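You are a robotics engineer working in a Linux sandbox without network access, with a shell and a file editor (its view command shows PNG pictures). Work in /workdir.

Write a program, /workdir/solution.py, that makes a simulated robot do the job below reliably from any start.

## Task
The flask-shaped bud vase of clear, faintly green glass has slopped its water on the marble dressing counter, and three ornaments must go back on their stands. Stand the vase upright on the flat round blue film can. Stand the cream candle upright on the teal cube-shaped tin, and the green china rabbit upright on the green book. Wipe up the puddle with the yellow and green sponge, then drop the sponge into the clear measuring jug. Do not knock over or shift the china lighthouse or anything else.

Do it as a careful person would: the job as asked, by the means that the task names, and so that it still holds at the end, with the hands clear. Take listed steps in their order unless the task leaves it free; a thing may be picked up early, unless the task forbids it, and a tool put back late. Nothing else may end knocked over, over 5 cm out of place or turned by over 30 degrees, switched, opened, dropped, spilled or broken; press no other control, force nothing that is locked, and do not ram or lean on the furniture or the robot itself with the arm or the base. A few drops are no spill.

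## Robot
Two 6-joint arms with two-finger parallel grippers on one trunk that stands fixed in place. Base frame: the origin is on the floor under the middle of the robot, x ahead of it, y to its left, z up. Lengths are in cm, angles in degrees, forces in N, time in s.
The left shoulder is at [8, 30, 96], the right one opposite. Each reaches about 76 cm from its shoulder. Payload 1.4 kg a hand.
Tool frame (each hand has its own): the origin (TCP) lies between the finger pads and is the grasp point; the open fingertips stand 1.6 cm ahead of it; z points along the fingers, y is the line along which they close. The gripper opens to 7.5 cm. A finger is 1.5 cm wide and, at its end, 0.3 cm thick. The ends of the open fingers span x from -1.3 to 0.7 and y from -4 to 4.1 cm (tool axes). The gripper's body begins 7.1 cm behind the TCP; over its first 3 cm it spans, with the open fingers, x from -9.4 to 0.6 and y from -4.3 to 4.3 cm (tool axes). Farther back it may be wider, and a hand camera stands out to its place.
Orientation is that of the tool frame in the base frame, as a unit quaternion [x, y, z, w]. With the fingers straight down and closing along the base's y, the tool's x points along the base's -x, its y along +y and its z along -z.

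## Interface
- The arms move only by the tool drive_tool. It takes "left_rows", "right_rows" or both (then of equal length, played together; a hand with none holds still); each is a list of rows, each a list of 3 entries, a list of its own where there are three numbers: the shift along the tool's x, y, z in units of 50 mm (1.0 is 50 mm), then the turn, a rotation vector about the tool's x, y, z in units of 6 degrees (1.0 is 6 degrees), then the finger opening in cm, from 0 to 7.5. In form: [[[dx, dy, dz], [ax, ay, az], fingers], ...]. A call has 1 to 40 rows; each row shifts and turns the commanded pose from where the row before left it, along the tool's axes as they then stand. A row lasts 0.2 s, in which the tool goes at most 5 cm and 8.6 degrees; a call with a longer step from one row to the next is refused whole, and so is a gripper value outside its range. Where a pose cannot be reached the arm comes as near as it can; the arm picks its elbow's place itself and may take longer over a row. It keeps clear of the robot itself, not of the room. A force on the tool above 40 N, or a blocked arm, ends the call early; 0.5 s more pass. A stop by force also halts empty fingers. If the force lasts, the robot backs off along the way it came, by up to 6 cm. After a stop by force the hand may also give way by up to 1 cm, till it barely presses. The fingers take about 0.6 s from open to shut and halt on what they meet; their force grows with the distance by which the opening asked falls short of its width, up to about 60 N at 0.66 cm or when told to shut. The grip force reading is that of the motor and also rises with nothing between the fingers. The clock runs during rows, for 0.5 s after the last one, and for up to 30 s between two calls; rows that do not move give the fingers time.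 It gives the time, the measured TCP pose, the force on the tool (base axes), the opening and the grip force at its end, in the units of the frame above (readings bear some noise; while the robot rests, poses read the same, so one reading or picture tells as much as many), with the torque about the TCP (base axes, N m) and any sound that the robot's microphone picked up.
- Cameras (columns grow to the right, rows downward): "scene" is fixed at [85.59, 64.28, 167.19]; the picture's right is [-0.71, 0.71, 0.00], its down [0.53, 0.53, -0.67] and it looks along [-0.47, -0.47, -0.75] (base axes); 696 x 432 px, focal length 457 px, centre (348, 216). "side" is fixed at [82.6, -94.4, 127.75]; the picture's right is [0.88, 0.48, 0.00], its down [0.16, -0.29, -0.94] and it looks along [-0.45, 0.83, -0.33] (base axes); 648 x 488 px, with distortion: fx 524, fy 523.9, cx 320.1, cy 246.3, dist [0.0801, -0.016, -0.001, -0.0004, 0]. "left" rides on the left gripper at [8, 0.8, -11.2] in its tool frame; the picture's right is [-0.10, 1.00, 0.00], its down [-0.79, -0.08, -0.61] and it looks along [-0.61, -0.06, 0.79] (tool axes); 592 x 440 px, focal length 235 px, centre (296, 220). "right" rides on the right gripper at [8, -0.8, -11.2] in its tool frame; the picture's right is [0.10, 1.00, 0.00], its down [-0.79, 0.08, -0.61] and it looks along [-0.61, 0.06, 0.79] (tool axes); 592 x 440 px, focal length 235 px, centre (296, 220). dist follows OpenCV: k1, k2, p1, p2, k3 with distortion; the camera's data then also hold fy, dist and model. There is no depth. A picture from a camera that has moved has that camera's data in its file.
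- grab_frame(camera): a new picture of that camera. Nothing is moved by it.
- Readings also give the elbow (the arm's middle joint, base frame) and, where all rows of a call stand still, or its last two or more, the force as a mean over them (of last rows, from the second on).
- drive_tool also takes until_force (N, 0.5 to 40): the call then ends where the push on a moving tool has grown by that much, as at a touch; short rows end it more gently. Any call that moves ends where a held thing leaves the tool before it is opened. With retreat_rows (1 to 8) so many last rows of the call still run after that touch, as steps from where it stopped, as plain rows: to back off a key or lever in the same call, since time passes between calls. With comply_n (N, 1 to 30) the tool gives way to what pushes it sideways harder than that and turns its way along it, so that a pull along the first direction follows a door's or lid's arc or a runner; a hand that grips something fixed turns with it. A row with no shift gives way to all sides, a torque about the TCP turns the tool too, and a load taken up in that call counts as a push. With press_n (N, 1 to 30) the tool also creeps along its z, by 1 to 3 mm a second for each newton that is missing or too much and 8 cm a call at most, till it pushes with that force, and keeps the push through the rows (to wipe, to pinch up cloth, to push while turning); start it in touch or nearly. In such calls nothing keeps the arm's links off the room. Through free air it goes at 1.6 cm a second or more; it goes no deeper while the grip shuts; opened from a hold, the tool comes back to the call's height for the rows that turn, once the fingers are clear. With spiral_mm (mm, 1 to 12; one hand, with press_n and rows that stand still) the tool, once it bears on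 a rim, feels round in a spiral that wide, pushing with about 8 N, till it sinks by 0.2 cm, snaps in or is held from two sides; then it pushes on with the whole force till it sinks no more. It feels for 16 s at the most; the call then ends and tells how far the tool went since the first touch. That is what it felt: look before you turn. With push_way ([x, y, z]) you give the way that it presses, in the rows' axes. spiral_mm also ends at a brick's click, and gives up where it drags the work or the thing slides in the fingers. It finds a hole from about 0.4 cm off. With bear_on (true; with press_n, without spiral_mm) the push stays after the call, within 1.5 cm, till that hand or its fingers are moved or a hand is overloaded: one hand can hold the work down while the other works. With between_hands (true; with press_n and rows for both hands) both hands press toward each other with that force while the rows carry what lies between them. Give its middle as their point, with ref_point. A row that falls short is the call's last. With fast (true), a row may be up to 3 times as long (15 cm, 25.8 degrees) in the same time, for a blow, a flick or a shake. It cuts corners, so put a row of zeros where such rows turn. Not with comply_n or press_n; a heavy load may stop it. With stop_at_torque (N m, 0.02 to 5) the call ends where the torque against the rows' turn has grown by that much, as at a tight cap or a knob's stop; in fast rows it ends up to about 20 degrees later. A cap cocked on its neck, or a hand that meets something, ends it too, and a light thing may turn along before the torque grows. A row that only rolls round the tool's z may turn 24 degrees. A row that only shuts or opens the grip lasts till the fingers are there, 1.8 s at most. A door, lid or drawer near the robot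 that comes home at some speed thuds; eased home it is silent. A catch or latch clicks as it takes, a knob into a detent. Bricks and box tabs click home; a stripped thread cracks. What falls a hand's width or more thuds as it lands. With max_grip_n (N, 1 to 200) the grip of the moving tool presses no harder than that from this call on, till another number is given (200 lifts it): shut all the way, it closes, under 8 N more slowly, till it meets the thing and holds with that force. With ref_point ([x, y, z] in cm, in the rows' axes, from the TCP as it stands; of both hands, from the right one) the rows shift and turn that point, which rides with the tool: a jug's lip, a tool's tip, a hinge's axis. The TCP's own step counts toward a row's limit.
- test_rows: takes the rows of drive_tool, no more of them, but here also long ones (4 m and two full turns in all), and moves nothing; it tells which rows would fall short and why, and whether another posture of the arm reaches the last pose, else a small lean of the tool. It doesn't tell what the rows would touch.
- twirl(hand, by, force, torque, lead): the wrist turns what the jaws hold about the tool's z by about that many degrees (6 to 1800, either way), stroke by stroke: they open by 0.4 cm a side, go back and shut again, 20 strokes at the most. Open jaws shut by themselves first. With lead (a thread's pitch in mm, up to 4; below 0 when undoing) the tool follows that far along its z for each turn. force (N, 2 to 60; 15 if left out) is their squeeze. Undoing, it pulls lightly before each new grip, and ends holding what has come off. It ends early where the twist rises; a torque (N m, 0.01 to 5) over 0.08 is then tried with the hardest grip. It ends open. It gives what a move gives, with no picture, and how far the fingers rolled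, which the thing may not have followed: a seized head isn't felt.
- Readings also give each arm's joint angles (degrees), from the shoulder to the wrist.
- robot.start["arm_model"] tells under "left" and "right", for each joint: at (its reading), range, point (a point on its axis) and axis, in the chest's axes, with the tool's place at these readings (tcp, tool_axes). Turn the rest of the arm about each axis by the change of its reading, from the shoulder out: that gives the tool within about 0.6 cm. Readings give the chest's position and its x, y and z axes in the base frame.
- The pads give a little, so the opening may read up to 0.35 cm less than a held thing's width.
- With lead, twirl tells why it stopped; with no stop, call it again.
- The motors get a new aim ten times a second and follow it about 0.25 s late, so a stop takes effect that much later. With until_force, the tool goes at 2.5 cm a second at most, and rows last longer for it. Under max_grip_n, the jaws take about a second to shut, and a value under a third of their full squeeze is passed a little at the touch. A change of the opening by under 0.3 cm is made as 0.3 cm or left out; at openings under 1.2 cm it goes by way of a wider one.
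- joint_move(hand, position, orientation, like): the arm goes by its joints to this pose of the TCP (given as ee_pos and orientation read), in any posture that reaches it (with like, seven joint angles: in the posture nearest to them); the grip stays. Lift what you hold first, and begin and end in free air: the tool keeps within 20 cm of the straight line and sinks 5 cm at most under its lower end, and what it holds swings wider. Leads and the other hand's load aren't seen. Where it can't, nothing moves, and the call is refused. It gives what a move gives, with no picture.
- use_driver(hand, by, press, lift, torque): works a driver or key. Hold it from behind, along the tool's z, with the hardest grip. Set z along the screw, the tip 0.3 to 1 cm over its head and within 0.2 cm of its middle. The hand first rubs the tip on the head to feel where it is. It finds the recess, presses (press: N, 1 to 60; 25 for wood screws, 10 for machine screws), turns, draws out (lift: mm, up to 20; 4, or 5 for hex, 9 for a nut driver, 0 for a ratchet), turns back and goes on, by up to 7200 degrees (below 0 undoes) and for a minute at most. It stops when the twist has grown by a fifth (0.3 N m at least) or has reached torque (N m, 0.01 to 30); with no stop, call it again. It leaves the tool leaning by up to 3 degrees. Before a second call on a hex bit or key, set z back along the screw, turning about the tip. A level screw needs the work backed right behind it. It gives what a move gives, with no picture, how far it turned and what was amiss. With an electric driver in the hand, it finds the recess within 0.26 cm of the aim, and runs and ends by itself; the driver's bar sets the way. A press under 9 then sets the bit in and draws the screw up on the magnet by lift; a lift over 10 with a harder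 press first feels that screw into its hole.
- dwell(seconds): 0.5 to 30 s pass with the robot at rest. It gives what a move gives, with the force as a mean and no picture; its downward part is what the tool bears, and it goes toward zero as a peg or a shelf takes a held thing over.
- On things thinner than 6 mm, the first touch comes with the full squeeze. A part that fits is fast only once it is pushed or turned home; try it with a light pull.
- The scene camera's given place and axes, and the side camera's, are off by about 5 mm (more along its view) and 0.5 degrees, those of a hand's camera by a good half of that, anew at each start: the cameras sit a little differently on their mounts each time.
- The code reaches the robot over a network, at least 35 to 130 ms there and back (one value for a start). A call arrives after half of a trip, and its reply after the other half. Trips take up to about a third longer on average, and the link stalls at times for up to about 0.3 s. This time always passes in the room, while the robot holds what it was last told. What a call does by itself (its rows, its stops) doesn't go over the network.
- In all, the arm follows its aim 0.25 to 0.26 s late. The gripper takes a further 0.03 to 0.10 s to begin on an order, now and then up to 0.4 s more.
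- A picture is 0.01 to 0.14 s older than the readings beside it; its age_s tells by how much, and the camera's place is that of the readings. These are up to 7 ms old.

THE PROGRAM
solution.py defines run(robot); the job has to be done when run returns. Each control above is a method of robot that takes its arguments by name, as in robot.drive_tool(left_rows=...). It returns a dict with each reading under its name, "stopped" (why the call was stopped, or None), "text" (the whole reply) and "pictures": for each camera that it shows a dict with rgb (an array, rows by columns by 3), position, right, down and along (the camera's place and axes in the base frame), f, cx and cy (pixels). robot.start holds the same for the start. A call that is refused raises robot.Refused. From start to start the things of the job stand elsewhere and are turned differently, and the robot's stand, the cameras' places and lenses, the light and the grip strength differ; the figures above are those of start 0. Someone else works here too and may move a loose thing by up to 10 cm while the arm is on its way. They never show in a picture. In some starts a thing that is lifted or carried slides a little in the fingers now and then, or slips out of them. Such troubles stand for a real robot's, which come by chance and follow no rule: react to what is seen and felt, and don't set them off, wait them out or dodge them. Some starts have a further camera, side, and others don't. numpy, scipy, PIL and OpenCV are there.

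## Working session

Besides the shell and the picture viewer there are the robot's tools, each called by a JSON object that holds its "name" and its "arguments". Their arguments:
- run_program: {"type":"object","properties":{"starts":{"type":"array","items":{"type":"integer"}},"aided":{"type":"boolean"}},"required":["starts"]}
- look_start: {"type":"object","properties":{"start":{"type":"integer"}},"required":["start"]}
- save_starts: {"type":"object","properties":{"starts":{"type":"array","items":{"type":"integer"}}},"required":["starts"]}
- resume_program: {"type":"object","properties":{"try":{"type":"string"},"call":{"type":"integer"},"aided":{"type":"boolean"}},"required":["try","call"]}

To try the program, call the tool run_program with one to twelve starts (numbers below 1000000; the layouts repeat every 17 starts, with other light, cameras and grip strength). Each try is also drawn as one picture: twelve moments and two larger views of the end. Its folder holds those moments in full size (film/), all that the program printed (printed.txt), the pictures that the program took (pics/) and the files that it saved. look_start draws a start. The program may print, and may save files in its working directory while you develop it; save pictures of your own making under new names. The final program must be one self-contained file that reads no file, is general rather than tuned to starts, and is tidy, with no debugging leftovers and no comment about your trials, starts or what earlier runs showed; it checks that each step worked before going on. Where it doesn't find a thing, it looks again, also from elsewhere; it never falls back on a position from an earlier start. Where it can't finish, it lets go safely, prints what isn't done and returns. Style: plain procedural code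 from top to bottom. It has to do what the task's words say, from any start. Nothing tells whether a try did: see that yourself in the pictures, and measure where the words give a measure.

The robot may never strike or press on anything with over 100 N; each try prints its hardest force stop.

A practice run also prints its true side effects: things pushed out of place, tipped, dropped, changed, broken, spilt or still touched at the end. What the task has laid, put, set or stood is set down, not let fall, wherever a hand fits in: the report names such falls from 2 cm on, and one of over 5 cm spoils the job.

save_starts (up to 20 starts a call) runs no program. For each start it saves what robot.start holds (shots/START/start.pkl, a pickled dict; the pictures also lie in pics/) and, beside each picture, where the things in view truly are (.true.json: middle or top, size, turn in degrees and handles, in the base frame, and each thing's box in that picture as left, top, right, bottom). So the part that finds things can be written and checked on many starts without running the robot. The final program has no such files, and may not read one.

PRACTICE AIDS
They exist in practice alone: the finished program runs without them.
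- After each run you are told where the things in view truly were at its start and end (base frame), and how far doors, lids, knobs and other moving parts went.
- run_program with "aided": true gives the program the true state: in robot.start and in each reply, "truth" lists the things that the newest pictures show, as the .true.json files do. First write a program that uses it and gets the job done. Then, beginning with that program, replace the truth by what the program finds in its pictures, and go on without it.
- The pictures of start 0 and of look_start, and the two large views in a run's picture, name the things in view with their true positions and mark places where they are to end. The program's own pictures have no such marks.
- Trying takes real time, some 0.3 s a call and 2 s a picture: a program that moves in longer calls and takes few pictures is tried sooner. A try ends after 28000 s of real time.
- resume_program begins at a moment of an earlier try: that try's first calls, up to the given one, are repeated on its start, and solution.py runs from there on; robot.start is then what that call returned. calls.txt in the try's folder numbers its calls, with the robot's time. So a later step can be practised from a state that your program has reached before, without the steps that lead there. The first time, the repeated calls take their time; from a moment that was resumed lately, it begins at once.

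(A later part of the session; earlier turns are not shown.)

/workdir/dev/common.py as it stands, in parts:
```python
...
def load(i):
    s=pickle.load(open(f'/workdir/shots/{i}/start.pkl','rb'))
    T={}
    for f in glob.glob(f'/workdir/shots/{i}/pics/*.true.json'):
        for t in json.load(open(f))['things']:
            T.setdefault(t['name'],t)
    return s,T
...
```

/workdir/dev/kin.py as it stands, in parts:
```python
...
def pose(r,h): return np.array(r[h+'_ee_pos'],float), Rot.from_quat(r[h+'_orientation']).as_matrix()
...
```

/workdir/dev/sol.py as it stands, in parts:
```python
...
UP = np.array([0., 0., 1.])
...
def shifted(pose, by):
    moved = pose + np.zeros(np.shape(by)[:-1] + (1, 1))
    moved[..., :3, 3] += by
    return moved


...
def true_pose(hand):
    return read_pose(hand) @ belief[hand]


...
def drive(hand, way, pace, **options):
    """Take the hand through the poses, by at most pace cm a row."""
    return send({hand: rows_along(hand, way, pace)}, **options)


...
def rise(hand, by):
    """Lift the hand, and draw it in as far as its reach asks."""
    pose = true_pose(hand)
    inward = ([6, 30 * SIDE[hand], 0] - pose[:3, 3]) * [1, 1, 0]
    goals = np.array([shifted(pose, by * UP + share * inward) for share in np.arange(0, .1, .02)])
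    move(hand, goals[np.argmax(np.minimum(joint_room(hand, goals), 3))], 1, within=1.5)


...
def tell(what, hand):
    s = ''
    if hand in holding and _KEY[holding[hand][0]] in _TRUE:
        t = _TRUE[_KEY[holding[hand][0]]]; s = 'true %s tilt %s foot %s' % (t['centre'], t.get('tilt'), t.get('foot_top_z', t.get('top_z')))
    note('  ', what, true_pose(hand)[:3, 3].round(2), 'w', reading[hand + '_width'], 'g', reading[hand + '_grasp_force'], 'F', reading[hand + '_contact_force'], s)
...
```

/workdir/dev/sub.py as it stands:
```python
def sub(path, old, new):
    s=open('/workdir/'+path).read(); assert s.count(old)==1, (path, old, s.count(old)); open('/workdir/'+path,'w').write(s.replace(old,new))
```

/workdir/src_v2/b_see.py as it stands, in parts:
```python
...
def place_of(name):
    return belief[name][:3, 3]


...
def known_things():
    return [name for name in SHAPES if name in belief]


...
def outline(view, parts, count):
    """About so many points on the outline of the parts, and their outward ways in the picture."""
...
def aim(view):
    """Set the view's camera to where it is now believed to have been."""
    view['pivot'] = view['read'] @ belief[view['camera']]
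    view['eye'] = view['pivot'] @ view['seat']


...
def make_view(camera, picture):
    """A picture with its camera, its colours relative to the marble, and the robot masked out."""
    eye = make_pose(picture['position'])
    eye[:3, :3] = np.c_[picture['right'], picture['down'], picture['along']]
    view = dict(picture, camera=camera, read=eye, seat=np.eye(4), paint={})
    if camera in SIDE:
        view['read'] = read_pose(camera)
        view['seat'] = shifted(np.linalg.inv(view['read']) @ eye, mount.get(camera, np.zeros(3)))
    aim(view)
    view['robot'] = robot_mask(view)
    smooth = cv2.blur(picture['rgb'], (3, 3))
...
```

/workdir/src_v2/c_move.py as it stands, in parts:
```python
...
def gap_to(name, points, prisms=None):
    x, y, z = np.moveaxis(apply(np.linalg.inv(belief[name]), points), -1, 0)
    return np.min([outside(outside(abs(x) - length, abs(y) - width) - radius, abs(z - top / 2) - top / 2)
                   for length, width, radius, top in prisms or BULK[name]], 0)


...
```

View /workdir/view/speck.png

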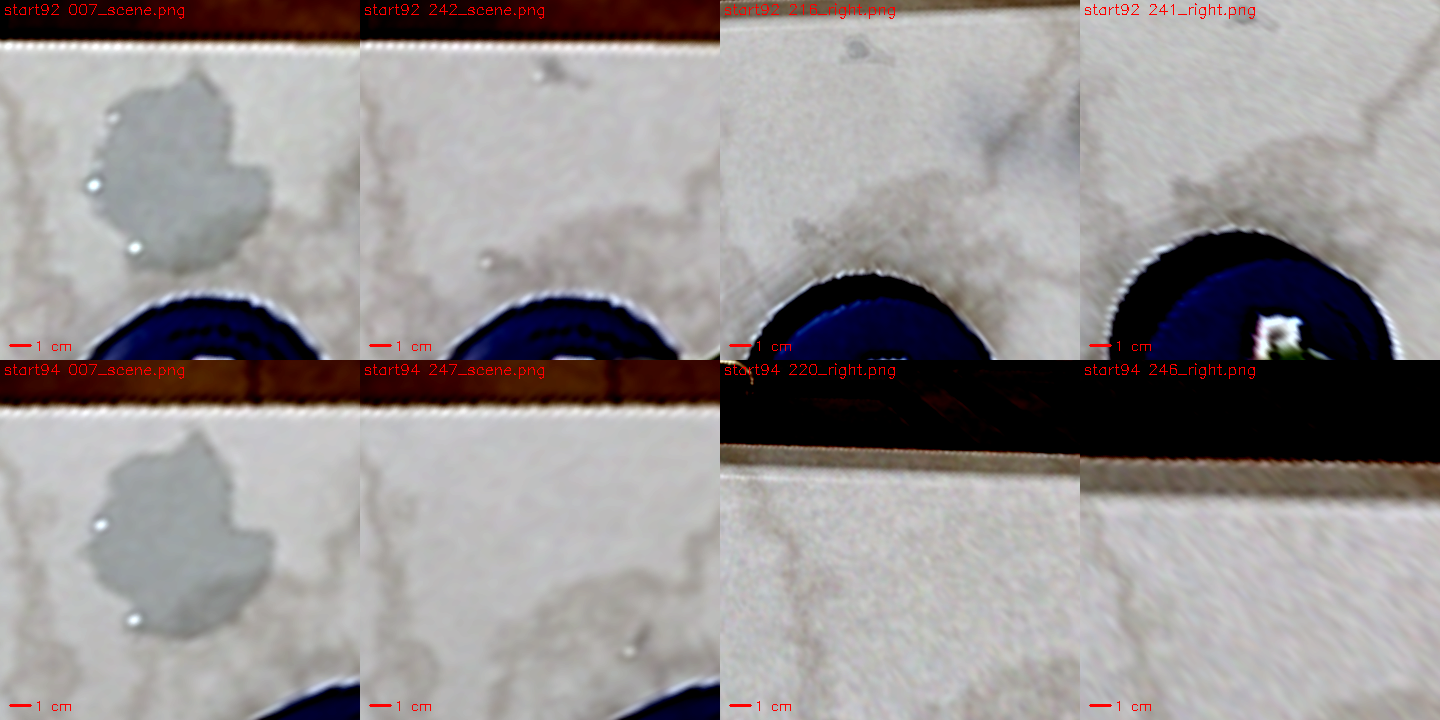

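```bash
cd /workdir && sed -n 780,850p solution.py; cat dev/build.sh; cat dev/tail.py; cat dev/t_wet.py; cat dev/sub.py; diff -r src src_v2 && echo src_same
```

```text
# ---------------------------------------------------------------- the puddle

CELL = .25


def counter_cells():
    """The front part of the counter as an array of points."""
    ahead, along = np.arange(.8, 25, CELL), np.arange(-35, 45, CELL)
    return apply(belief['counter'], grid(ahead, along, [0])).reshape(len(ahead), len(along), 3)


def wetness(views, cells, scale):
    """For each cell, how wet it looks: 1 is as much darker and bluer as water is than the dry marble
    within about scale cm."""
    total, weight = np.zeros(cells.shape[:2]), np.zeros(cells.shape[:2])
    for view in views:
        pixels = project(view, cells)
        red, blue, light = sample(view['colour'], pixels).transpose(2, 0, 1)
        seen = sample(open_mask(view, known_things()) * view['exposed'], pixels) > .9
        seen &= depth_of(view, cells) > 3
        seen &= (np.hypot(red, blue) < .12) & (light > -.6)
        seen = cv2.erode(seen.astype(np.uint8), np.ones((5, 5), np.uint8)).astype(np.float32)
        signs = cv2.GaussianBlur(np.dstack([(blue - red) / .02, -light / .06]), (0, 0), 1)
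        dry = seen
        for _ in range(4):
            excess = signs - (cv2.GaussianBlur(signs * dry[..., None], (0, 0), scale / CELL)
                              / (cv2.GaussianBlur(dry, (0, 0), scale / CELL)[..., None] + 1e-6))
            wet, in_shade = excess.min(2), excess.max(2) > 3
            dry = seen * np.clip(1.3 - 3 * wet, .01, 1) * ~in_shade
        steepness = (view['eye'][2, 3] - COUNTER_Z) / np.linalg.norm(cells - view['eye'][:3, 3], axis=2)
        total += np.clip(wet, -.3, 1.2) * seen * ~in_shade * steepness ** 2
        weight += seen * steepness ** 2
    for name in known_things():
        if place_of(name)[2] < COUNTER_Z + 1:
            total *= np.linalg.norm(cells - place_of(name), axis=2) > GIRTH[name] + min(2.5, HEIGHT[name] / 2)
    return total / (weight + 1e-6), weight > 0


def patches(mask):
    """The mask without its specks and thin lines."""
    return cv2.morphologyEx(mask.astype(np.uint8), cv2.MORPH_OPEN, np.ones((3, 3), np.uint8)) > 0


def widened(mask, by):
    return cv2.distanceTransform((~mask).astype(np.uint8), cv2.DIST_L2, 3) * CELL < by


def find_puddle(views):
    """The puddle as a mask of cells, or None: unlike shadows, it is the same compact patch in all looks."""
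    cells = counter_cells()
    wet, _ = wetness(views, cells, 4.5)
    memory['wet'].append(wet)
    core, round_about = (cv2.blur(np.mean(memory['wet'], 0), (size, size), borderType=cv2.BORDER_CONSTANT)
                         for size in (23, 55))
    middle = np.unravel_index(np.argmax(core - round_about), core.shape)
    mask = patches(wet > .55 * core[middle]) & (np.linalg.norm(cells - cells[middle], axis=2) < 8)
    _, labels = cv2.connectedComponents(widened(mask, .6).astype(np.uint8))
    mask &= labels == labels[middle]
    return mask if core[middle] > .35 and mask.any() else None


def water_left(views, puddle):
    """What is still wet in and round the puddle, and the share of the puddle that shows."""
    wet, seen = wetness(views, counter_cells(), 2.5)
    mask = patches(wet > .5) & widened(puddle, 4)
    return mask, seen[puddle].mean()

# ---------------------------------------------------------------- reach and room

cd /workdir
cat src/[a-z]_*.py dev/tail.py > dev/sol.py
cat src/[a-z]_*.py | grep -v '#DBG' > dev/final.py


# ================================================================ dev wrapper
import pickle, traceback, time as _time
_KEY = dict(zip(['vase','can','candle','tin','rabbit','book','sponge','jug','lighthouse'],['green glass bud vase','film can','pillar candle','tea tin','china rabbit','book','sponge','measuring jug','china lighthouse']))
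NO_SIDE = False
SLIDE = False     # test: loosen the grip on a tall thing once, so that it slides down to the counter
_N = {}
def _loosen(r, k, out):
    for hand, (name, seat) in holding.items():
        if name in TALL and hand + '_rows' in k:
            _N[name] = _N.get(name, 0) + 1
            when = int(abs(robot.start['right_ee_pos'][0] * 100) + len(name)) % 3 + 1
            if _N[name] == when and out[hand + '_ee_pos'][2] - np.linalg.inv(seat)[2, 3] < COUNTER_Z + 3.6:
                w = reading[hand + '_width']; note('FAIL test slide', name, when)
                r.drive_tool(**{hand + '_rows': [[[0, 0, 0], [0, 0, 0], w + 1.0]] * 2})
                r.drive_tool(**{hand + '_rows': [[[0, 0, 0], [0, 0, 0], 0]] * 3})
_LOG = []; _TRUE = {}; _HOOK = []
def note(*a): print('[%d]' % (len(_LOG) - 1), *a)
def _truth():
    out = {}
    for k, n in _KEY.items():
        if n in _TRUE:
            t = _TRUE[n]; c = np.array(t['centre'], float)
            if k == 'jug' and 'yaw' in t: c[:2] -= 1.5 * np.array([np.cos(np.radians(t['yaw'])), np.sin(np.radians(t['yaw']))])
            if k == 'rabbit' and 'yaw' in t: c[:2] -= .35 * np.array([np.cos(np.radians(t['yaw'] - 60)), np.sin(np.radians(t['yaw'] - 60))])
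            out[k] = c
    return out
def tell(what, hand):
    s = ''
    if hand in holding and _KEY[holding[hand][0]] in _TRUE:
        t = _TRUE[_KEY[holding[hand][0]]]; s = 'true %s tilt %s foot %s' % (t['centre'], t.get('tilt'), t.get('foot_top_z', t.get('top_z')))
    note('  ', what, true_pose(hand)[:3, 3].round(2), 'w', reading[hand + '_width'], 'g', reading[hand + '_grasp_force'], 'F', reading[hand + '_contact_force'], s)
def tell_plan(name, hand, cost, grasp, spot):
    pose = belief[name] @ grasp
    note('PLAN', name, hand, 'cost %.1f' % cost, 'heading %.0f tilt %.0f' % (np.degrees(np.arctan2(-pose[0, 1], pose[1, 1])), np.degrees(np.arccos(-pose[2, 2]))), '' if spot is None else spot)
def report(views):
    T = _truth(); s = ''
    for n in known_things():
        sc, sh = evidence(views, n)
        if sh > .3:
            s += ' %s:%.1f' % (n[:4], sc)
            if n in T:
                e = middle_of(n) - T[n]
                if np.linalg.norm(e) > .9 or carried(n): s += str(e.round(1)).replace(' ', ',').replace(',,', ',')
    for n in SHAPES:
        if n not in belief or n in memory['lost']: s += ' NO-' + n
    h = views[0]['camera']
    if h in SIDE: s += ' | %s %s' % (belief[h][:3, 3].round(1), np.degrees(Rotation.from_matrix(belief[h][:3, :3]).as_rotvec()).round(1))
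    if h in holding: s += ' lean %.0f' % np.degrees(np.arccos(belief[holding[h][0]][2, 2]))
    note('  look', ''.join(v['camera'][:2] for v in views), s)
    for f in _HOOK: f(views)
class _Rec:
    def __init__(self, r):
        self.r = r; self.start = r.start; self.Refused = r.Refused; self.keep(('start', {}, r.start))
        if NO_SIDE: self.start = dict(r.start, pictures={k: v for k, v in r.start['pictures'].items() if k != 'side'})
    def keep(self, item):
        _LOG.append(item)
        if isinstance(item[2], dict):
            for t in item[2].get('truth') or []: _TRUE[t['name']] = t
    def __getattr__(self, name):
        def call(**k):
            try: out = getattr(self.r, name)(**k)
            except self.Refused as e:
                self.keep((name, k, str(e))); raise
            if SLIDE and name == 'drive_tool' and type(self.r).__name__ != 'Replay': _loosen(self.r, k, out)
            self.keep((name, k, out)); return out
        return call
_run = run
def run(r):
    np.set_printoptions(suppress=True, linewidth=200)
    _LOG.clear(); _TRUE.clear(); _N.clear(); t = _time.process_time()
    import sys, io
    real, sys.stdout = sys.stdout, io.StringIO()
    try: _run(_Rec(r))
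    except Exception: print(traceback.format_exc())
    text, sys.stdout = sys.stdout.getvalue(), real
    if type(r).__name__ == 'Replay': print(text); return
    open('notes.txt', 'w').write(text)
    pickle.dump(_LOG, open('log.pkl', 'wb'))
    print('\n'.join(l for l in text.split('\n') if l and (l[0] != '[' or any(w in l for w in ('DROPPED', 'FAIL')))))
    print('calls', len(_LOG), 'cpu %.0f' % (_time.process_time() - t), 'sim', reading.get('time'))
"""t_wet.py RUN case : the wetness map of the survey, per view and together"""
from replay import *
from spoil import spoil
ims=[]
for run in sys.argv[2:]:
    case=sys.argv[1]; how,_,cams=case.partition(':')
    m=module('/workdir/dev/sol.py'); log=pickle.load(open(f'/workdir/runs/{run}/log.pkl','rb'))[:12]
    m.NO_SIDE='NO_SIDE = True' in open(f'/workdir/runs/{run}/solution.py').read()
    for n,k,r in log:
        for c,p in r.get('pictures',{}).items():
            if c[:2] in cams: p['rgb']=spoil(p['rgb'],how)
    so=sys.stdout
    def hook(views):
        cells=m.counter_cells()
        for vs in [[v] for v in views]+[views]:
            wet,seen=m.wetness(vs,cells,4.5)
            im=np.clip(wet*160+60,0,255).astype(np.uint8); im=np.dstack([im,im,np.where(seen,im,120)]).astype(np.uint8)
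            top=m.sample(vs[0]['rgb'],m.project(vs[0],cells))
            ims.append(np.vstack([top,im]))
        raise Stop()
    m._HOOK.append(hook)
    try: m.run(Replay(log))
    except Stop: pass
    sys.stdout=so
C.save('a',C.grid(ims,4))
def sub(path, old, new):
    s=open('/workdir/'+path).read(); assert s.count(old)==1, (path, old, s.count(old)); open('/workdir/'+path,'w').write(s.replace(old,new))
src_same
```

```bash
cd /workdir && cat > dev/resid.py <<'E'
"""resid.py OUT RUNGLOB...: enlarged last scene view of the puddle's place, with the first outline."""
import glob, json, sys, numpy as np, cv2
K=11
def rect(f,xs,ys):
    c=json.load(open(f[:-4]+'.json'))
    im=cv2.imread(f)
    X,Y=np.meshgrid(xs,ys,indexing='ij')
    P=np.stack([X,Y,np.full_like(X,81.)],-1)-np.array(c['position'])
    z=P@np.array(c['along'])
    u=c['cx']+c['f']*(P@np.array(c['right']))/z-.5
    v=c['cy']+c['f']*(P@np.array(c['down']))/z-.5
    return cv2.remap(im,u.astype('f4'),v.astype('f4'),cv2.INTER_CUBIC).astype('f4')
def show(r):
    m=np.percentile(r.reshape(-1,3),70,axis=0)+1e-3
    return np.clip((r/m-1)*480+190,0,255).astype('u1')
tiles=[]
dirs=[d for g in sys.argv[2:] for d in sorted(glob.glob('/workdir/runs/'+g),key=lambda s:int(s.split('start')[1]))]
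for d in dirs:
    fs=sorted(glob.glob(d+'/pics/*_scene.png'))
    xs=np.arange(25,60,.25); r=rect(fs[-1],xs,np.arange(4,14,.25)).min(2).mean(1)
    edge=xs[np.argmax(r>.8*np.percentile(r,75))]
    xs=np.arange(edge-1,edge+16,1/K); ys=np.arange(0,18,1/K)
    t=show(rect(fs[-1],xs,ys))
    cv2.putText(t,d.split('/')[-1].replace('start',''),(3,10),0,.4,(0,255,255),1)
    tiles.append(t[:186,:198])
while len(tiles)%8: tiles.append(tiles[0]*0)
cv2.imwrite(sys.argv[1],np.vstack([np.hstack(tiles[i:i+8]) for i in range(0,len(tiles),8)]))
E
python3 dev/resid.py view/resid.png '018_*' '021_*' '024_*'
```

```text
(no output)
```

View /workdir/view/resid.png

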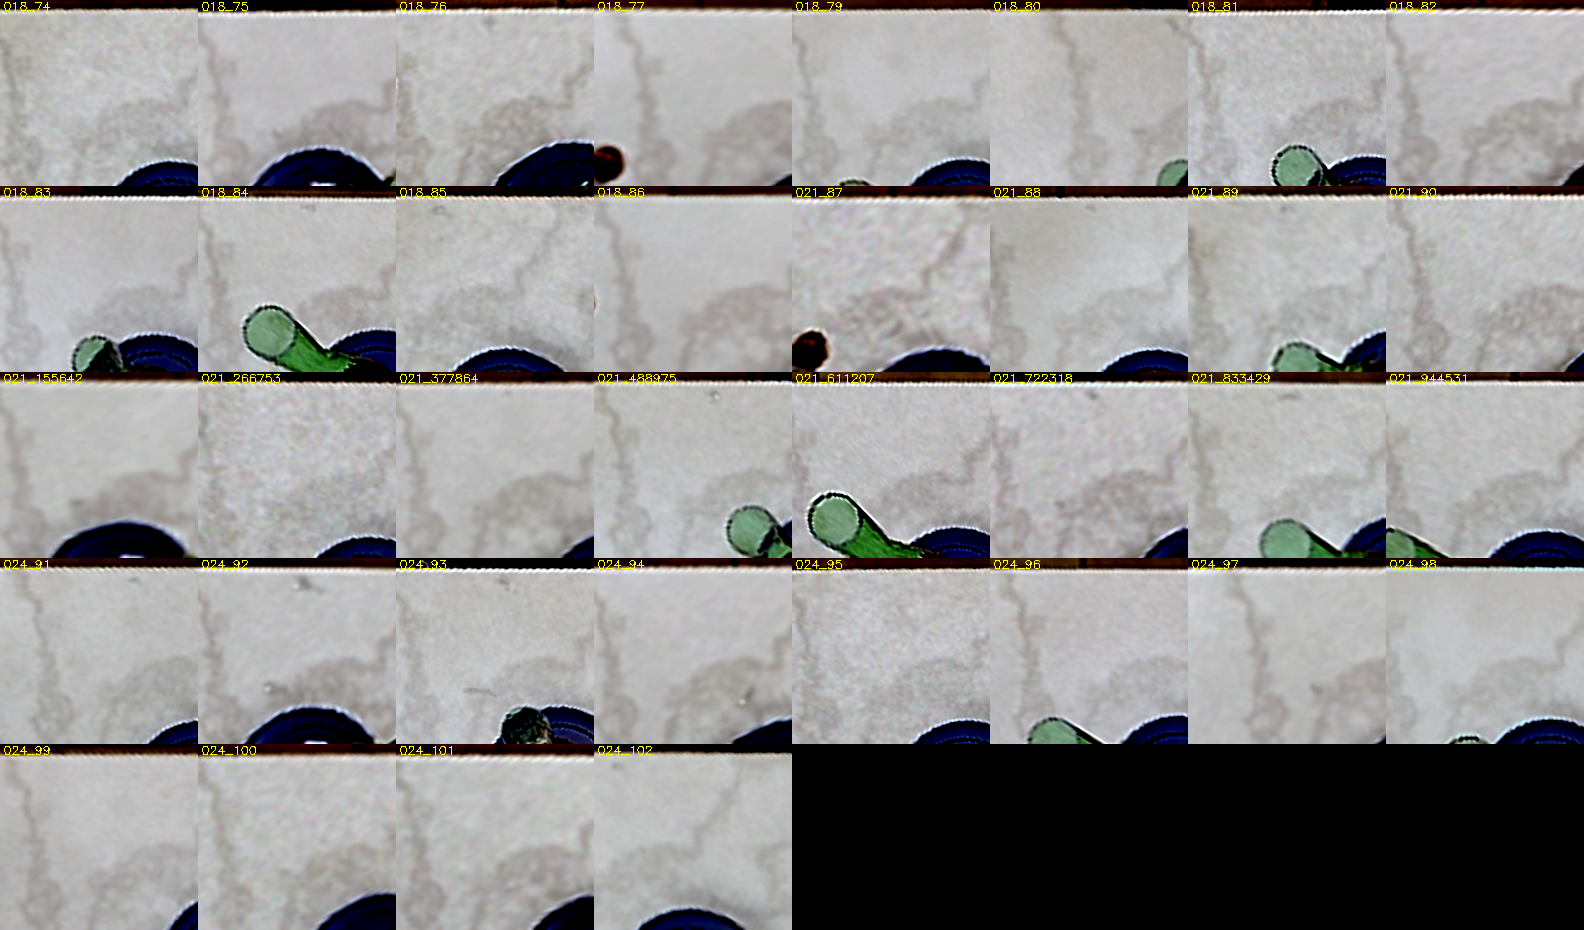

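```bash
cd /workdir && ls runs/*/log.pkl | wc -l && grep -n -A32 "^def wiping_way" src/d_job.py | head -60; grep -n -A28 "^def drive" src/c_move.py; grep -n "sponge" src/a_shapes.py; python3 - <<'E'
import glob,pickle,numpy as np
for f in sorted(glob.glob('/workdir/runs/*/log.pkl'))[-22:]:
    L=pickle.load(open(f,'rb'))
    out=[]
    for i,(n,k,r) in enumerate(L):
        if n=='drive_tool' and 'press_n' in k and isinstance(r,dict):
            h='left' if 'left_rows' in k else 'right'
            def sp(r):
                for t in r.get('truth') or []:
                    if t['name']=='sponge': return np.round(t['centre'],1).tolist(),t.get('yaw'),t.get('tilt')
            if not out: out.append(sp(L[i-1][2]))
            out.append((len(k[h+'_rows']),sp(r),r[h+'_width']))
    if out and out[0]: print(f.split('/')[-2],out)
E
```

```text
90
297:def wiping_way(hand, wet):
298-    """Poses of the sponge that take it to and fro over the wet points, clear of all else."""
299-    low, high = wet.min(0), wet.max(0)
300-    middle, half = (low + high) / 2, (high - low) / 2
301-    lanes = np.linspace(-1, 1, int(half[0] / 1.7) + 1) * max(half[0] - 1.5, 0) * (half[0] >= 1.7)
302-    stroke = np.linspace(-1, 1, 9) * max(half[1] + .5, 4)
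303-    wanted = np.vstack([grid([x], stroke[::(-1) ** k], [0]) for k, x in enumerate(lanes)])
304-    shifts = grid(np.arange(-9, 9.1, .75), np.arange(-12, 12.1, .75), [0])
305-    best = (np.inf, None)
306-    for goal, spin_price in zip(*setting_poses(belief['sponge'], middle)):
307-        rim = apply(goal, grid([-4.5, -2, 2, 4.5], [-3, 0, 3], [1])) + shifts[:, None]
308-        room = np.min([gap_to(other, rim).min(1) for other in known_things() if other != 'sponge'], 0)
309-        prices = price(hand, holding_pose(hand, shifted(goal, shifts)), hand_balls(4.5))
310-        prices += IMPOSSIBLE * ((room < 1.2) | (middle[0] + shifts[:, 0] < place_of('counter')[0] + 4))
311-        chosen = (np.linalg.norm(wanted[:, None] - shifts, axis=2) + prices / 6).argmin(1)
312-        under = np.abs((wet[::3, None] - middle - shifts[chosen]) @ goal[:3, :2]) < [3.7, 2.2]
313-        cost = prices[chosen].max() + spin_price + 60 * (1 - under.all(2).any(1).mean())
314-        if cost < best[0]:
315-            best = (cost, shifted(goal, shifts[chosen]))
316-    note('   wipe cost %.1f' % best[0], middle.round(1), half.round(1), len(lanes))  #DBG
317-    return best[1] if best[0] < IMPOSSIBLE else None
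318-
319-
320-def wipe(hand, wet):
321-    """Rub the held sponge over the wet points and back, lightly pressed down."""
322-    way = wiping_way(hand, wet)
323-    if way is None or not travel(hand, holding_pose(hand, shifted(way[0], 3 * UP))):
324-        return
325-    look_round(hand)
326-    way = wiping_way(hand, wet)
327-    if way is None or not travel(hand, holding_pose(hand, shifted(way[0], 1.5 * UP))):
328-        return
329-    lower(hand, COUNTER_Z + .3)
193:def drive(hand, way, pace, **options):
194-    """Take the hand through the poses, by at most pace cm a row."""
195-    return send({hand: rows_along(hand, way, pace)}, **options)
196-
197-
198-def miss(hand, goal):
199-    """How far the hand is from the goal, in cm, with 6 degrees counted as one."""
200-    pose = true_pose(hand)
201-    return max(np.linalg.norm(goal[:3, 3] - pose[:3, 3]), np.degrees(np.linalg.norm(turn_between(pose, goal))) / 6)
202-
203-
204-def move(hand, goal, pace=1.5, within=.3):
205-    """Go straight to the goal and make up for what the soft joints lag; False if held up."""
206-    if joint_room(hand, goal) < -1:
207-        return False
208-    added = 0
209-    for attempt in range(6):
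210-        added += miss(hand, goal) * (attempt > 0)
211-        if miss(hand, goal) < within or added > 4:
212-            break
213-        if not drive(hand, [goal], pace):
214-            return False
215-    return miss(hand, goal) < within + .8
216-
217-
218-def line_up(hand, goal):
219-    """Come to the goal along the fingers. With the joints' slack so taken up, the hand goes on straight."""
220-    for _ in range(4):
221-        off = apply(np.linalg.inv(goal), true_pose(hand)[:3, 3])
1:"""Stand three ornaments on their stands, wipe up the puddle, drop the sponge in the jug.
83:LOOSE = (*STAND_OF, 'sponge')     # what the hands carry
90:    'sponge': block((9, 6, 3.2), .35),
106:GREEN = ('book', 'sponge', 'rabbit', 'vase')
111:PERIOD = {'book': 180, 'tin': 90, 'sponge': 180, 'rabbit': 360}
117:    'sponge': [((200, 296), (.3, 3), (-2.5, 0))],
016_start180008 [([43.8, 9.3, 82.8], None, None), (28, ([47.6, 16.9, 82.7], None, None), 4.24), (28, ([44.9, 14.1, 82.6], None, None), 4.24)]
016_start230012 [([49.5, -0.6, 82.9], None, None), (28, ([54.2, 5.1, 82.7], None, None), 3.95), (29, ([49.9, 6.5, 82.6], None, None), 3.6)]
016_start260015 [([38.1, -1.1, 83.0], None, None), (28, ([42.2, 6.9, 82.8], None, None), 4.02), (29, ([39.3, 3.6, 82.6], None, None), 4.06)]
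016_start270016 [([43.5, 5.0, 84.0], None, None), (30, ([46.7, 13.0, 83.9], None, None), 2.52), (31, ([44.2, 9.6, 83.9], None, None), 2.52)]
016_start310019 [([38.9, 4.3, 83.0], None, None), (30, ([43.2, 12.2, 82.8], None, None), 3.7), (30, ([39.9, 8.8, 82.6], None, None), 3.73)]
016_start320020 [([43.4, 9.5, 83.0], None, None), (29, ([47.4, 16.4, 82.7], None, None), 4.03), (30, ([44.9, 14.0, 82.6], None, None), 4.03)]
016_start350023 [([48.2, 4.4, 82.9], None, None), (29, ([54.0, 10.9, 82.7], None, None), 3.69), (30, ([49.3, 9.9, 82.6], None, None), 3.69)]
016_start420029 [([48.9, 4.2, 82.7], None, None), (28, ([54.0, 10.9, 82.6], None, None), 4.09), (29, ([50.4, 11.3, 82.7], None, None), 3.46)]
016_start480035 [([43.3, 5.3, 82.9], None, None), (29, ([47.5, 10.9, 82.6], None, None), 3.76), (30, ([43.7, 9.7, 82.7], None, None), 3.76)]
017_start100005 [([48.6, 0.3, 82.7], None, None), (31, ([53.9, 9.9, 82.6], None, None), 4.38), (32, ([48.5, 5.6, 82.6], None, None), 3.78)]
017_start110001 [([48.6, 3.8, 82.8], None, None), (29, ([53.5, 11.3, 82.6], None, None), 3.9), (30, ([48.9, 9.1, 82.6], None, None), 3.9)]
017_start160006 [([48.8, -0.2, 82.9], None, None), (29, ([54.2, 4.8, 82.7], None, None), 3.69), (30, ([49.6, 5.1, 82.6], None, None), 3.69)]
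017_start170007 [([38.5, 4.6, 83.1], None, None), (29, ([42.6, 11.5, 82.7], None, None), 3.97), (29, ([40.2, 8.9, 82.6], None, None), 3.98)]
017_start260015 [([39.1, -0.9, 83.1], None, None), (28, ([42.1, 6.9, 82.7], None, None), 4.21), (29, ([39.7, 3.8, 82.6], None, None), 4.21)]
017_start270016 [([43.9, 3.7, 83.0], None, None), (29, ([49.2, 11.7, 82.6], None, None), 4.22), (29, ([45.2, 8.6, 82.7], None, None), 4.22)]
017_start290018 [([39.1, 4.4, 82.9], None, None), (30, ([42.5, 10.8, 82.6], None, None), 4.12), (31, ([38.4, 9.5, 82.7], None, None), 4.12)]
017_start320020 [([43.7, 9.8, 82.9], None, None), (28, ([47.4, 16.4, 82.6], None, None), 4.52), (29, ([44.5, 14.1, 82.6], None, None), 4.52)]
019_start79 [([48.9, 3.8, 82.9], None, None), (29, ([54.4, 10.6, 82.6], None, None), 4.36), (30, ([49.3, 8.9, 82.6], None, None), 3.89)]
023_start155642 [([38.2, 3.7, 83.1], None, None), (28, ([42.8, 11.9, 82.7], None, None), 3.98), (28, ([39.5, 8.1, 82.6], None, None), 3.98)]
023_start260015 [([38.7, 0.2, 82.9], None, None), (28, ([42.4, 6.7, 82.7], None, None), 4.1), (29, ([38.8, 4.8, 82.6], None, None), 4.13)]
023_start611207 [([43.7, 4.7, 82.9], None, None), (28, ([48.2, 10.2, 82.6], None, None), 4.39), (29, ([44.4, 9.9, 82.6], None, None), 4.39)]
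023_start63 [([43.4, 9.2, 82.8], None, None), (28, ([47.6, 16.4, 82.6], None, None), 4.32), (28, ([44.6, 13.9, 82.6], None, None), 4.32)]
```

```bash
cd /workdir && for d in 018_start79 019_start79 021_start611207 021_start155642; do echo "== $d"; tail -3 runs/$d/printed.txt | cut -c1-200; done; cat dev/t_swing2.py; sed -n 160,192p src/c_move.py; sed -n 80,125p src/a_shapes.py
```

```text
== 018_start79
Not done: the rabbit is not seen on the book
== 019_start79
[12]    FAIL close_in vase
All done.
calls 212 cpu 91 sim 279.3
== 021_start611207
Not done: the candle is not seen on the tin
== 021_start155642
All done.
from mklooks import *
import json
R=[r for r in pickle.load(open('held.pkl','rb')) if r['name']=='rabbit']; m=module('/workdir/dev/sol.py')
A=np.r_[-130:-19:10,20:131:10]
def turned(pose,turn,about): return m.make_pose(about,turn)@m.shifted(pose,-about)
def pic(run,n):
    j=json.load(open(f'/workdir/runs/{run}/pics/{n}.json')); j['rgb']=cv2.imread(f'/workdir/runs/{run}/pics/{n}.png')[...,::-1].copy(); return j
def curve(views,hand):
    name='rabbit'; axis=m.true_pose(hand)[:3,1]; out=[]
    for v in views:
        scale=v['f']/m.depth_of(v,m.middle_of(name))
        rest=m.open_mask(v,m.hiding(v,name,m.belief[name]))*(1-m.silhouette(v,[m.apply(m.belief[name],p) for p in m.SHAPES[name]],int(.5*scale)))
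        w=rest*(m.paint(v,name)-.4)/scale**2
        out.append([(w*m.silhouette(v,[m.apply(turned(m.belief[name],np.radians(a)*axis,m.apply(m.belief[name],m.UP*2.7)),p) for p in m.SHAPES[name]])).sum() for a in A])
    return np.array(out)
np.set_printoptions(precision=1,suppress=True,linewidth=220)
res=[]
for r in R:
    restore(m,r['st'],{}); c=curve([m.make_view(c,r['pics'][c]) for c in (r['hand'],'scene')],r['hand']); res.append((c.sum(0).max(),c[0].max(),A[c.sum(0).argmax()],r['id']))
print([(round(a,1),round(b,1),int(c),d) for a,b,c,d in sorted(res)[-8:]])
log=pickle.load(open('/workdir/runs/019_start79/log.pkl','rb')); m.note=lambda *a:None; m.report=lambda v:None; m.follow=lambda v,n:False; m.track_held=lambda *a:None
L=[l for l in pickle.load(open('looks/019_start79.pkl','rb')) if any(h[0]=='rabbit' for h in l[2]['holding'].values())]; ims=[]
for (a,b,st,T),n in zip(L,(121,126,130)):
    cams=('right','scene','side'); restore(m,st,T); P={c:pic('018_start79','%03d_%s'%(n+i,c)) for i,c in enumerate(cams)}
    eye=lambda p: m.make_pose(p['position'])@np.block([[np.c_[p['right'],p['down'],p['along']],np.zeros((3,1))],[np.zeros((1,3)),1]])
    new=eye(P['right'])@np.linalg.inv(eye(log[a][2]['pictures']['right']))@m.read_pose('right')
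    m.reading['right_ee_pos']=new[:3,3].tolist(); m.reading['right_orientation']=m.Rotation.from_matrix(new[:3,:3]).as_quat().tolist()
    m.belief['rabbit']=m.true_pose('right')@m.holding['right'][1]
    feed(m,log,a,b,P); V=m.look(*cams); m.belief['rabbit']=m.true_pose('right')@m.holding['right'][1]; c=curve(V,'right'); print(n,A[c.sum(0).argmax()],c.max(1)); print(c[:,12:])
    ims.append(overlay(m,V[0])[:330,130:460])
C.save('a',np.hstack(ims))
                                               for hand, some in rows.items()}, **options))
        except robot.Refused as refusal:
            reading.update(stopped=str(refusal), text='')
        stopped, short = reading['stopped'] or '', 'out of reach' in reading['text']
        if stopped or short:
            note('   stopped:', stopped or 'FAIL out of reach')  #DBG
            break
    for hand, pose in before.items():
        way = np.linalg.norm(read_pose(hand)[:3, 3] - pose[:3, 3])
        way += np.degrees(np.linalg.norm(turn_between(pose, read_pose(hand)))) / 3
        doubt_hand(hand, way + 30 * short)
        if hand in holding:
            name, seat = holding[hand]
            belief[name] = true_pose(hand) @ seat
            if 'left the tool' in stopped or reading[hand + '_width'] < 1.5:
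                note('   DROPPED', name, place_of(name).round(1))  #DBG
                del holding[hand]
                halfway = (pose @ belief[hand] @ seat + belief[name])[:2, 3] / 2
                put_at(name, [*halfway, COUNTER_Z])
    return not (stopped or short)


def rows_along(hand, way, pace):
    rows, last = [], read_pose(hand)
    for goal in way:
        for pose in between(last, goal @ np.linalg.inv(belief[hand]), pace, min(8, 3 * pace)):
            shift = last[:3, :3].T @ (pose[:3, 3] - last[:3, 3])
            turn = np.degrees(turn_between(last, pose))
            rows.append([(shift / 5).tolist(), (turn / 6).tolist(), memory['opening'][hand]])
            last = pose
    return rows


# ---------------------------------------------------------------- the things of the job

STAND_OF = {'vase': 'can', 'candle': 'tin', 'rabbit': 'book'}
LOOSE = (*STAND_OF, 'sponge')     # what the hands carry
COUNTER_Z = 81.0
COUNTER_THICKNESS = 3.0
SHAPES = {
    'book': block((12.5, 18, 2.5), .05),
    'can': lathe((0, 6.45), (1.9, 6.52)),
    'tin': block((8.95, 8.95, 8), .55),
    'sponge': block((9, 6, 3.2), .35),
    'rabbit': (lathe((0, 2.2), (.4, 2.2)) + egg((0, 0, 2.7), (2.9, 2.35, 2.5))
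               + egg((1.8, 0, 6), (1.8, 1.5, 1.6))
               + egg((1.4, .7, 8.4), (.4, .4, 1.7)) + egg((1.4, -.7, 8.4), (.4, .4, 1.7))),
    'vase': lathe((0, 2.5), (3, 3.3), (8.5, 1.35), (13, 2)),
    'candle': lathe((0, 2.6), (10, 2.6)),
    'lighthouse': lathe((0, 3), (1.2, 3), (1.3, 2.1), (9.2, 1.4), (9.6, 2), (9.7, 1),
                        (11.2, 1.4), (12.7, .1)),
    'jug': lathe((0, 5), (14.5, 5.9)),
}
HEIGHT = {name: np.vstack(parts)[:, 2].max() for name, parts in SHAPES.items()}
GIRTH = {name: np.abs(np.vstack(parts)[:, :2]).max(0).min() for name, parts in SHAPES.items()}
# The book is known by its cover, and the white lighthouse by its brown band, lamp and roof.
BAND = (4.2, 1.85), (5.6, 1.7)
PAINTED = dict(SHAPES, book=[block((12.5, 18, .25), .05)[0] + [0, 0, 2.25]],
               lighthouse=lathe(*BAND) + lathe((9.7, 1), (11.1, 1), (11.2, 1.4), (12.7, .1)))
GREEN = ('book', 'sponge', 'rabbit', 'vase')
GLASS = ('vase', 'jug')
TALL = ('vase', 'candle')           # they can slide far down between the pads and still be held
PALE = ('vase', 'jug', 'candle')    # they vanish where a picture is overexposed
# The turn, in degrees, after which a thing looks the same again.
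PERIOD = {'book': 180, 'tin': 90, 'sponge': 180, 'rabbit': 360}
# Colours, with the marble as white: ranges of hue, of saturation and of log brightness.
PAINTS = {
    'book': [((190, 262), (.13, 2), (-2.5, -.25))],
    'can': [((75, 140), (.12, 2), (-2.5, 0))],
    'tin': [((160, 197), (.14, 2), (-2.5, 0)), ((160, 210), (.14, 2), (-2.5, -.75))],
    'sponge': [((200, 296), (.3, 3), (-2.5, 0))],
    'rabbit': [((195, 280), (.08, 2), (-3, -.55))],
    'vase': [((200, 268), (.07, .6), (-1.1, .3))],
    'candle': [((268, 309), (.045, .36), (-.85, .3))],
    'lighthouse': [((275, 340), (.22, 2), (-1.8, -.1))],
}

OPEN = 7.5
# An open finger's outline as its own camera sees it, in the tool frame, from its inner face.
```

```bash
cd /workdir && sed -n 148,162p src/c_move.py && cd dev && cat > /tmp/e.py <<'E'
from sub import sub
sub('src/d_job.py','''    """Poses of the sponge that take it to and fro over the wet points, clear of all else."""
''','''    """Poses of the sponge that take it to and fro over the wet points, clear of all else.

    The strokes run past the water, since a rubbing hand trails its aim.
    """
''')
sub('src/d_job.py','max(half[0] - 1.5, 0) * (half[0] >= 1.7)','max(half[0] - .8, 0) * (half[0] >= 1.7)')
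sub('src/d_job.py','max(half[1] + .5, 4)','max(half[1] + 1.5, 4.5)')
sub('src/d_job.py',"""        room = np.min([gap_to(other, rim).min(1) for other in known_things() if other != 'sponge'], 0)
""","""        room = np.min([gap_to(other, rim).min(1) - (1 if other == 'lighthouse' else 0)
                       for other in known_things() if other != 'sponge'], 0)
""")
sub('src/d_job.py',"place_of('counter')[0] + 4))","place_of('counter')[0] + 3))")
E
PYTHONPATH=. python3 /tmp/e.py; cd ..; grep -n -A22 "^def wipe(" src/d_job.py
```

```text
    memory['lost'].add(name)


def send(rows, **options):
    """Play rows for one or both hands. False if they were cut short."""
    before = {hand: read_pose(hand) for hand in rows}
    count = max(map(len, rows.values()))
    for some in rows.values():
        some += [[[0, 0, 0], [0, 0, 0], some[-1][2]]] * (count - len(some))
    for first in range(0, count, 40):
        try:
            reading.update(robot.drive_tool(**{hand + '_rows': some[first:first + 40]
                                               for hand, some in rows.items()}, **options))
        except robot.Refused as refusal:
            reading.update(stopped=str(refusal), text='')
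324:def wipe(hand, wet):
325-    """Rub the held sponge over the wet points and back, lightly pressed down."""
326-    way = wiping_way(hand, wet)
327-    if way is None or not travel(hand, holding_pose(hand, shifted(way[0], 3 * UP))):
328-        return
329-    look_round(hand)
330-    way = wiping_way(hand, wet)
331-    if way is None or not travel(hand, holding_pose(hand, shifted(way[0], 1.5 * UP))):
332-        return
333-    lower(hand, COUNTER_Z + .3)
334-    tool, start = true_pose(hand), place_of('sponge').copy()
335-    for poses in (way, way[::-1]):
336-        if hand in holding:
337-            level = shifted(tool, UP * (true_pose(hand) - tool)[2, 3])
338-            drive(hand, [shifted(level, (pose[:3, 3] - start) * [1, 1, 0]) for pose in poses], 2,
339-                  press_n=3, push_way=(-tool[2, :3]).tolist())
340-            tell('wiped', hand)  #DBG
341-    if hand in holding:
342-        rise(hand, 4)
343-
344-
345-def hold_aside(hand, spot, height):
346-    """Carry the sponge well to the hand's own side of the spot, so that the cameras can see there."""
```

```bash
cd /workdir/dev && cat > /tmp/e.py <<'E'
from sub import sub
sub('src/d_job.py','''    tool, start = true_pose(hand), place_of('sponge').copy()
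    for poses in (way, way[::-1]):
        if hand in holding:
            level = shifted(tool, UP * (true_pose(hand) - tool)[2, 3])
            drive(hand, [shifted(level, (pose[:3, 3] - start) * [1, 1, 0]) for pose in poses], 2,
                  press_n=3, push_way=(-tool[2, :3]).tolist())
            tell('wiped', hand)  #DBG
    if hand in holding:
        rise(hand, 4)
''','''    if hand in holding:
        tool, steps = true_pose(hand), (way[:, :3, 3] - place_of('sponge')) * [1, 1, 0]
        drive(hand, [shifted(tool, step) for step in (*steps, *steps[::-1])], 2,
              press_n=3, push_way=(-tool[2, :3]).tolist())
        tell('wiped', hand)  #DBG
    if hand in holding:
        rise(hand, 4)
''')
E
PYTHONPATH=. python3 /tmp/e.py; cd ..; sh dev/build.sh; diff dev/final_v2.py dev/final.py; grep -n -A12 "^def between" dev/final.py; python3 -m pyflakes dev/final.py 2>&1 | head; cp dev/sol.py solution.py
```

```text
1409c1409,1412
<     """Poses of the sponge that take it to and fro over the wet points, clear of all else."""
---
>     """Poses of the sponge that take it to and fro over the wet points, clear of all else.
> 
>     The strokes run past the water, since a rubbing hand trails its aim.
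>     """
1412,1413c1415,1416
<     lanes = np.linspace(-1, 1, int(half[0] / 1.7) + 1) * max(half[0] - 1.5, 0) * (half[0] >= 1.7)
<     stroke = np.linspace(-1, 1, 9) * max(half[1] + .5, 4)
---
>     lanes = np.linspace(-1, 1, int(half[0] / 1.7) + 1) * max(half[0] - .8, 0) * (half[0] >= 1.7)
>     stroke = np.linspace(-1, 1, 9) * max(half[1] + 1.5, 4.5)
1419c1422,1423
<         room = np.min([gap_to(other, rim).min(1) for other in known_things() if other != 'sponge'], 0)
---
>         room = np.min([gap_to(other, rim).min(1) - (1 if other == 'lighthouse' else 0)
>                        for other in known_things() if other != 'sponge'], 0)
1421c1425
<         prices += IMPOSSIBLE * ((room < 1.2) | (middle[0] + shifts[:, 0] < place_of('counter')[0] + 4))
---
>         prices += IMPOSSIBLE * ((room < 1.2) | (middle[0] + shifts[:, 0] < place_of('counter')[0] + 3))
1440,1445c1444,1447
<     tool, start = true_pose(hand), place_of('sponge').copy()
<     for poses in (way, way[::-1]):
<         if hand in holding:
<             level = shifted(tool, UP * (true_pose(hand) - tool)[2, 3])
<             drive(hand, [shifted(level, (pose[:3, 3] - start) * [1, 1, 0]) for pose in poses], 2,
<                   press_n=3, push_way=(-tool[2, :3]).tolist())
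---
>     if hand in holding:
>         tool, steps = true_pose(hand), (way[:, :3, 3] - place_of('sponge')) * [1, 1, 0]
>         drive(hand, [shifted(tool, step) for step in (*steps, *steps[::-1])], 2,
>               press_n=3, push_way=(-tool[2, :3]).tolist())
46:def between(a, b, step=2.0, turn_step=5.0):
47-    """Poses on the straight way from a (left out) to b."""
48-    shift, turn = b[:3, 3] - a[:3, 3], turn_between(a, b)
49-    n = int(max(1, np.ceil(np.linalg.norm(shift) / step),
50-                np.ceil(np.degrees(np.linalg.norm(turn)) / turn_step)))
51-    return [shifted(a @ make_pose(turn=turn * k / n), shift * k / n) for k in range(1, n + 1)]
52-
53-
54-def grid(*axes):
55-    return np.stack(np.meshgrid(*axes, indexing='ij'), -1).reshape(-1, len(axes)).astype(float)
56-
57-
58-def ring(z, radius, n=28):
python3.13: No module named pyflakes
```

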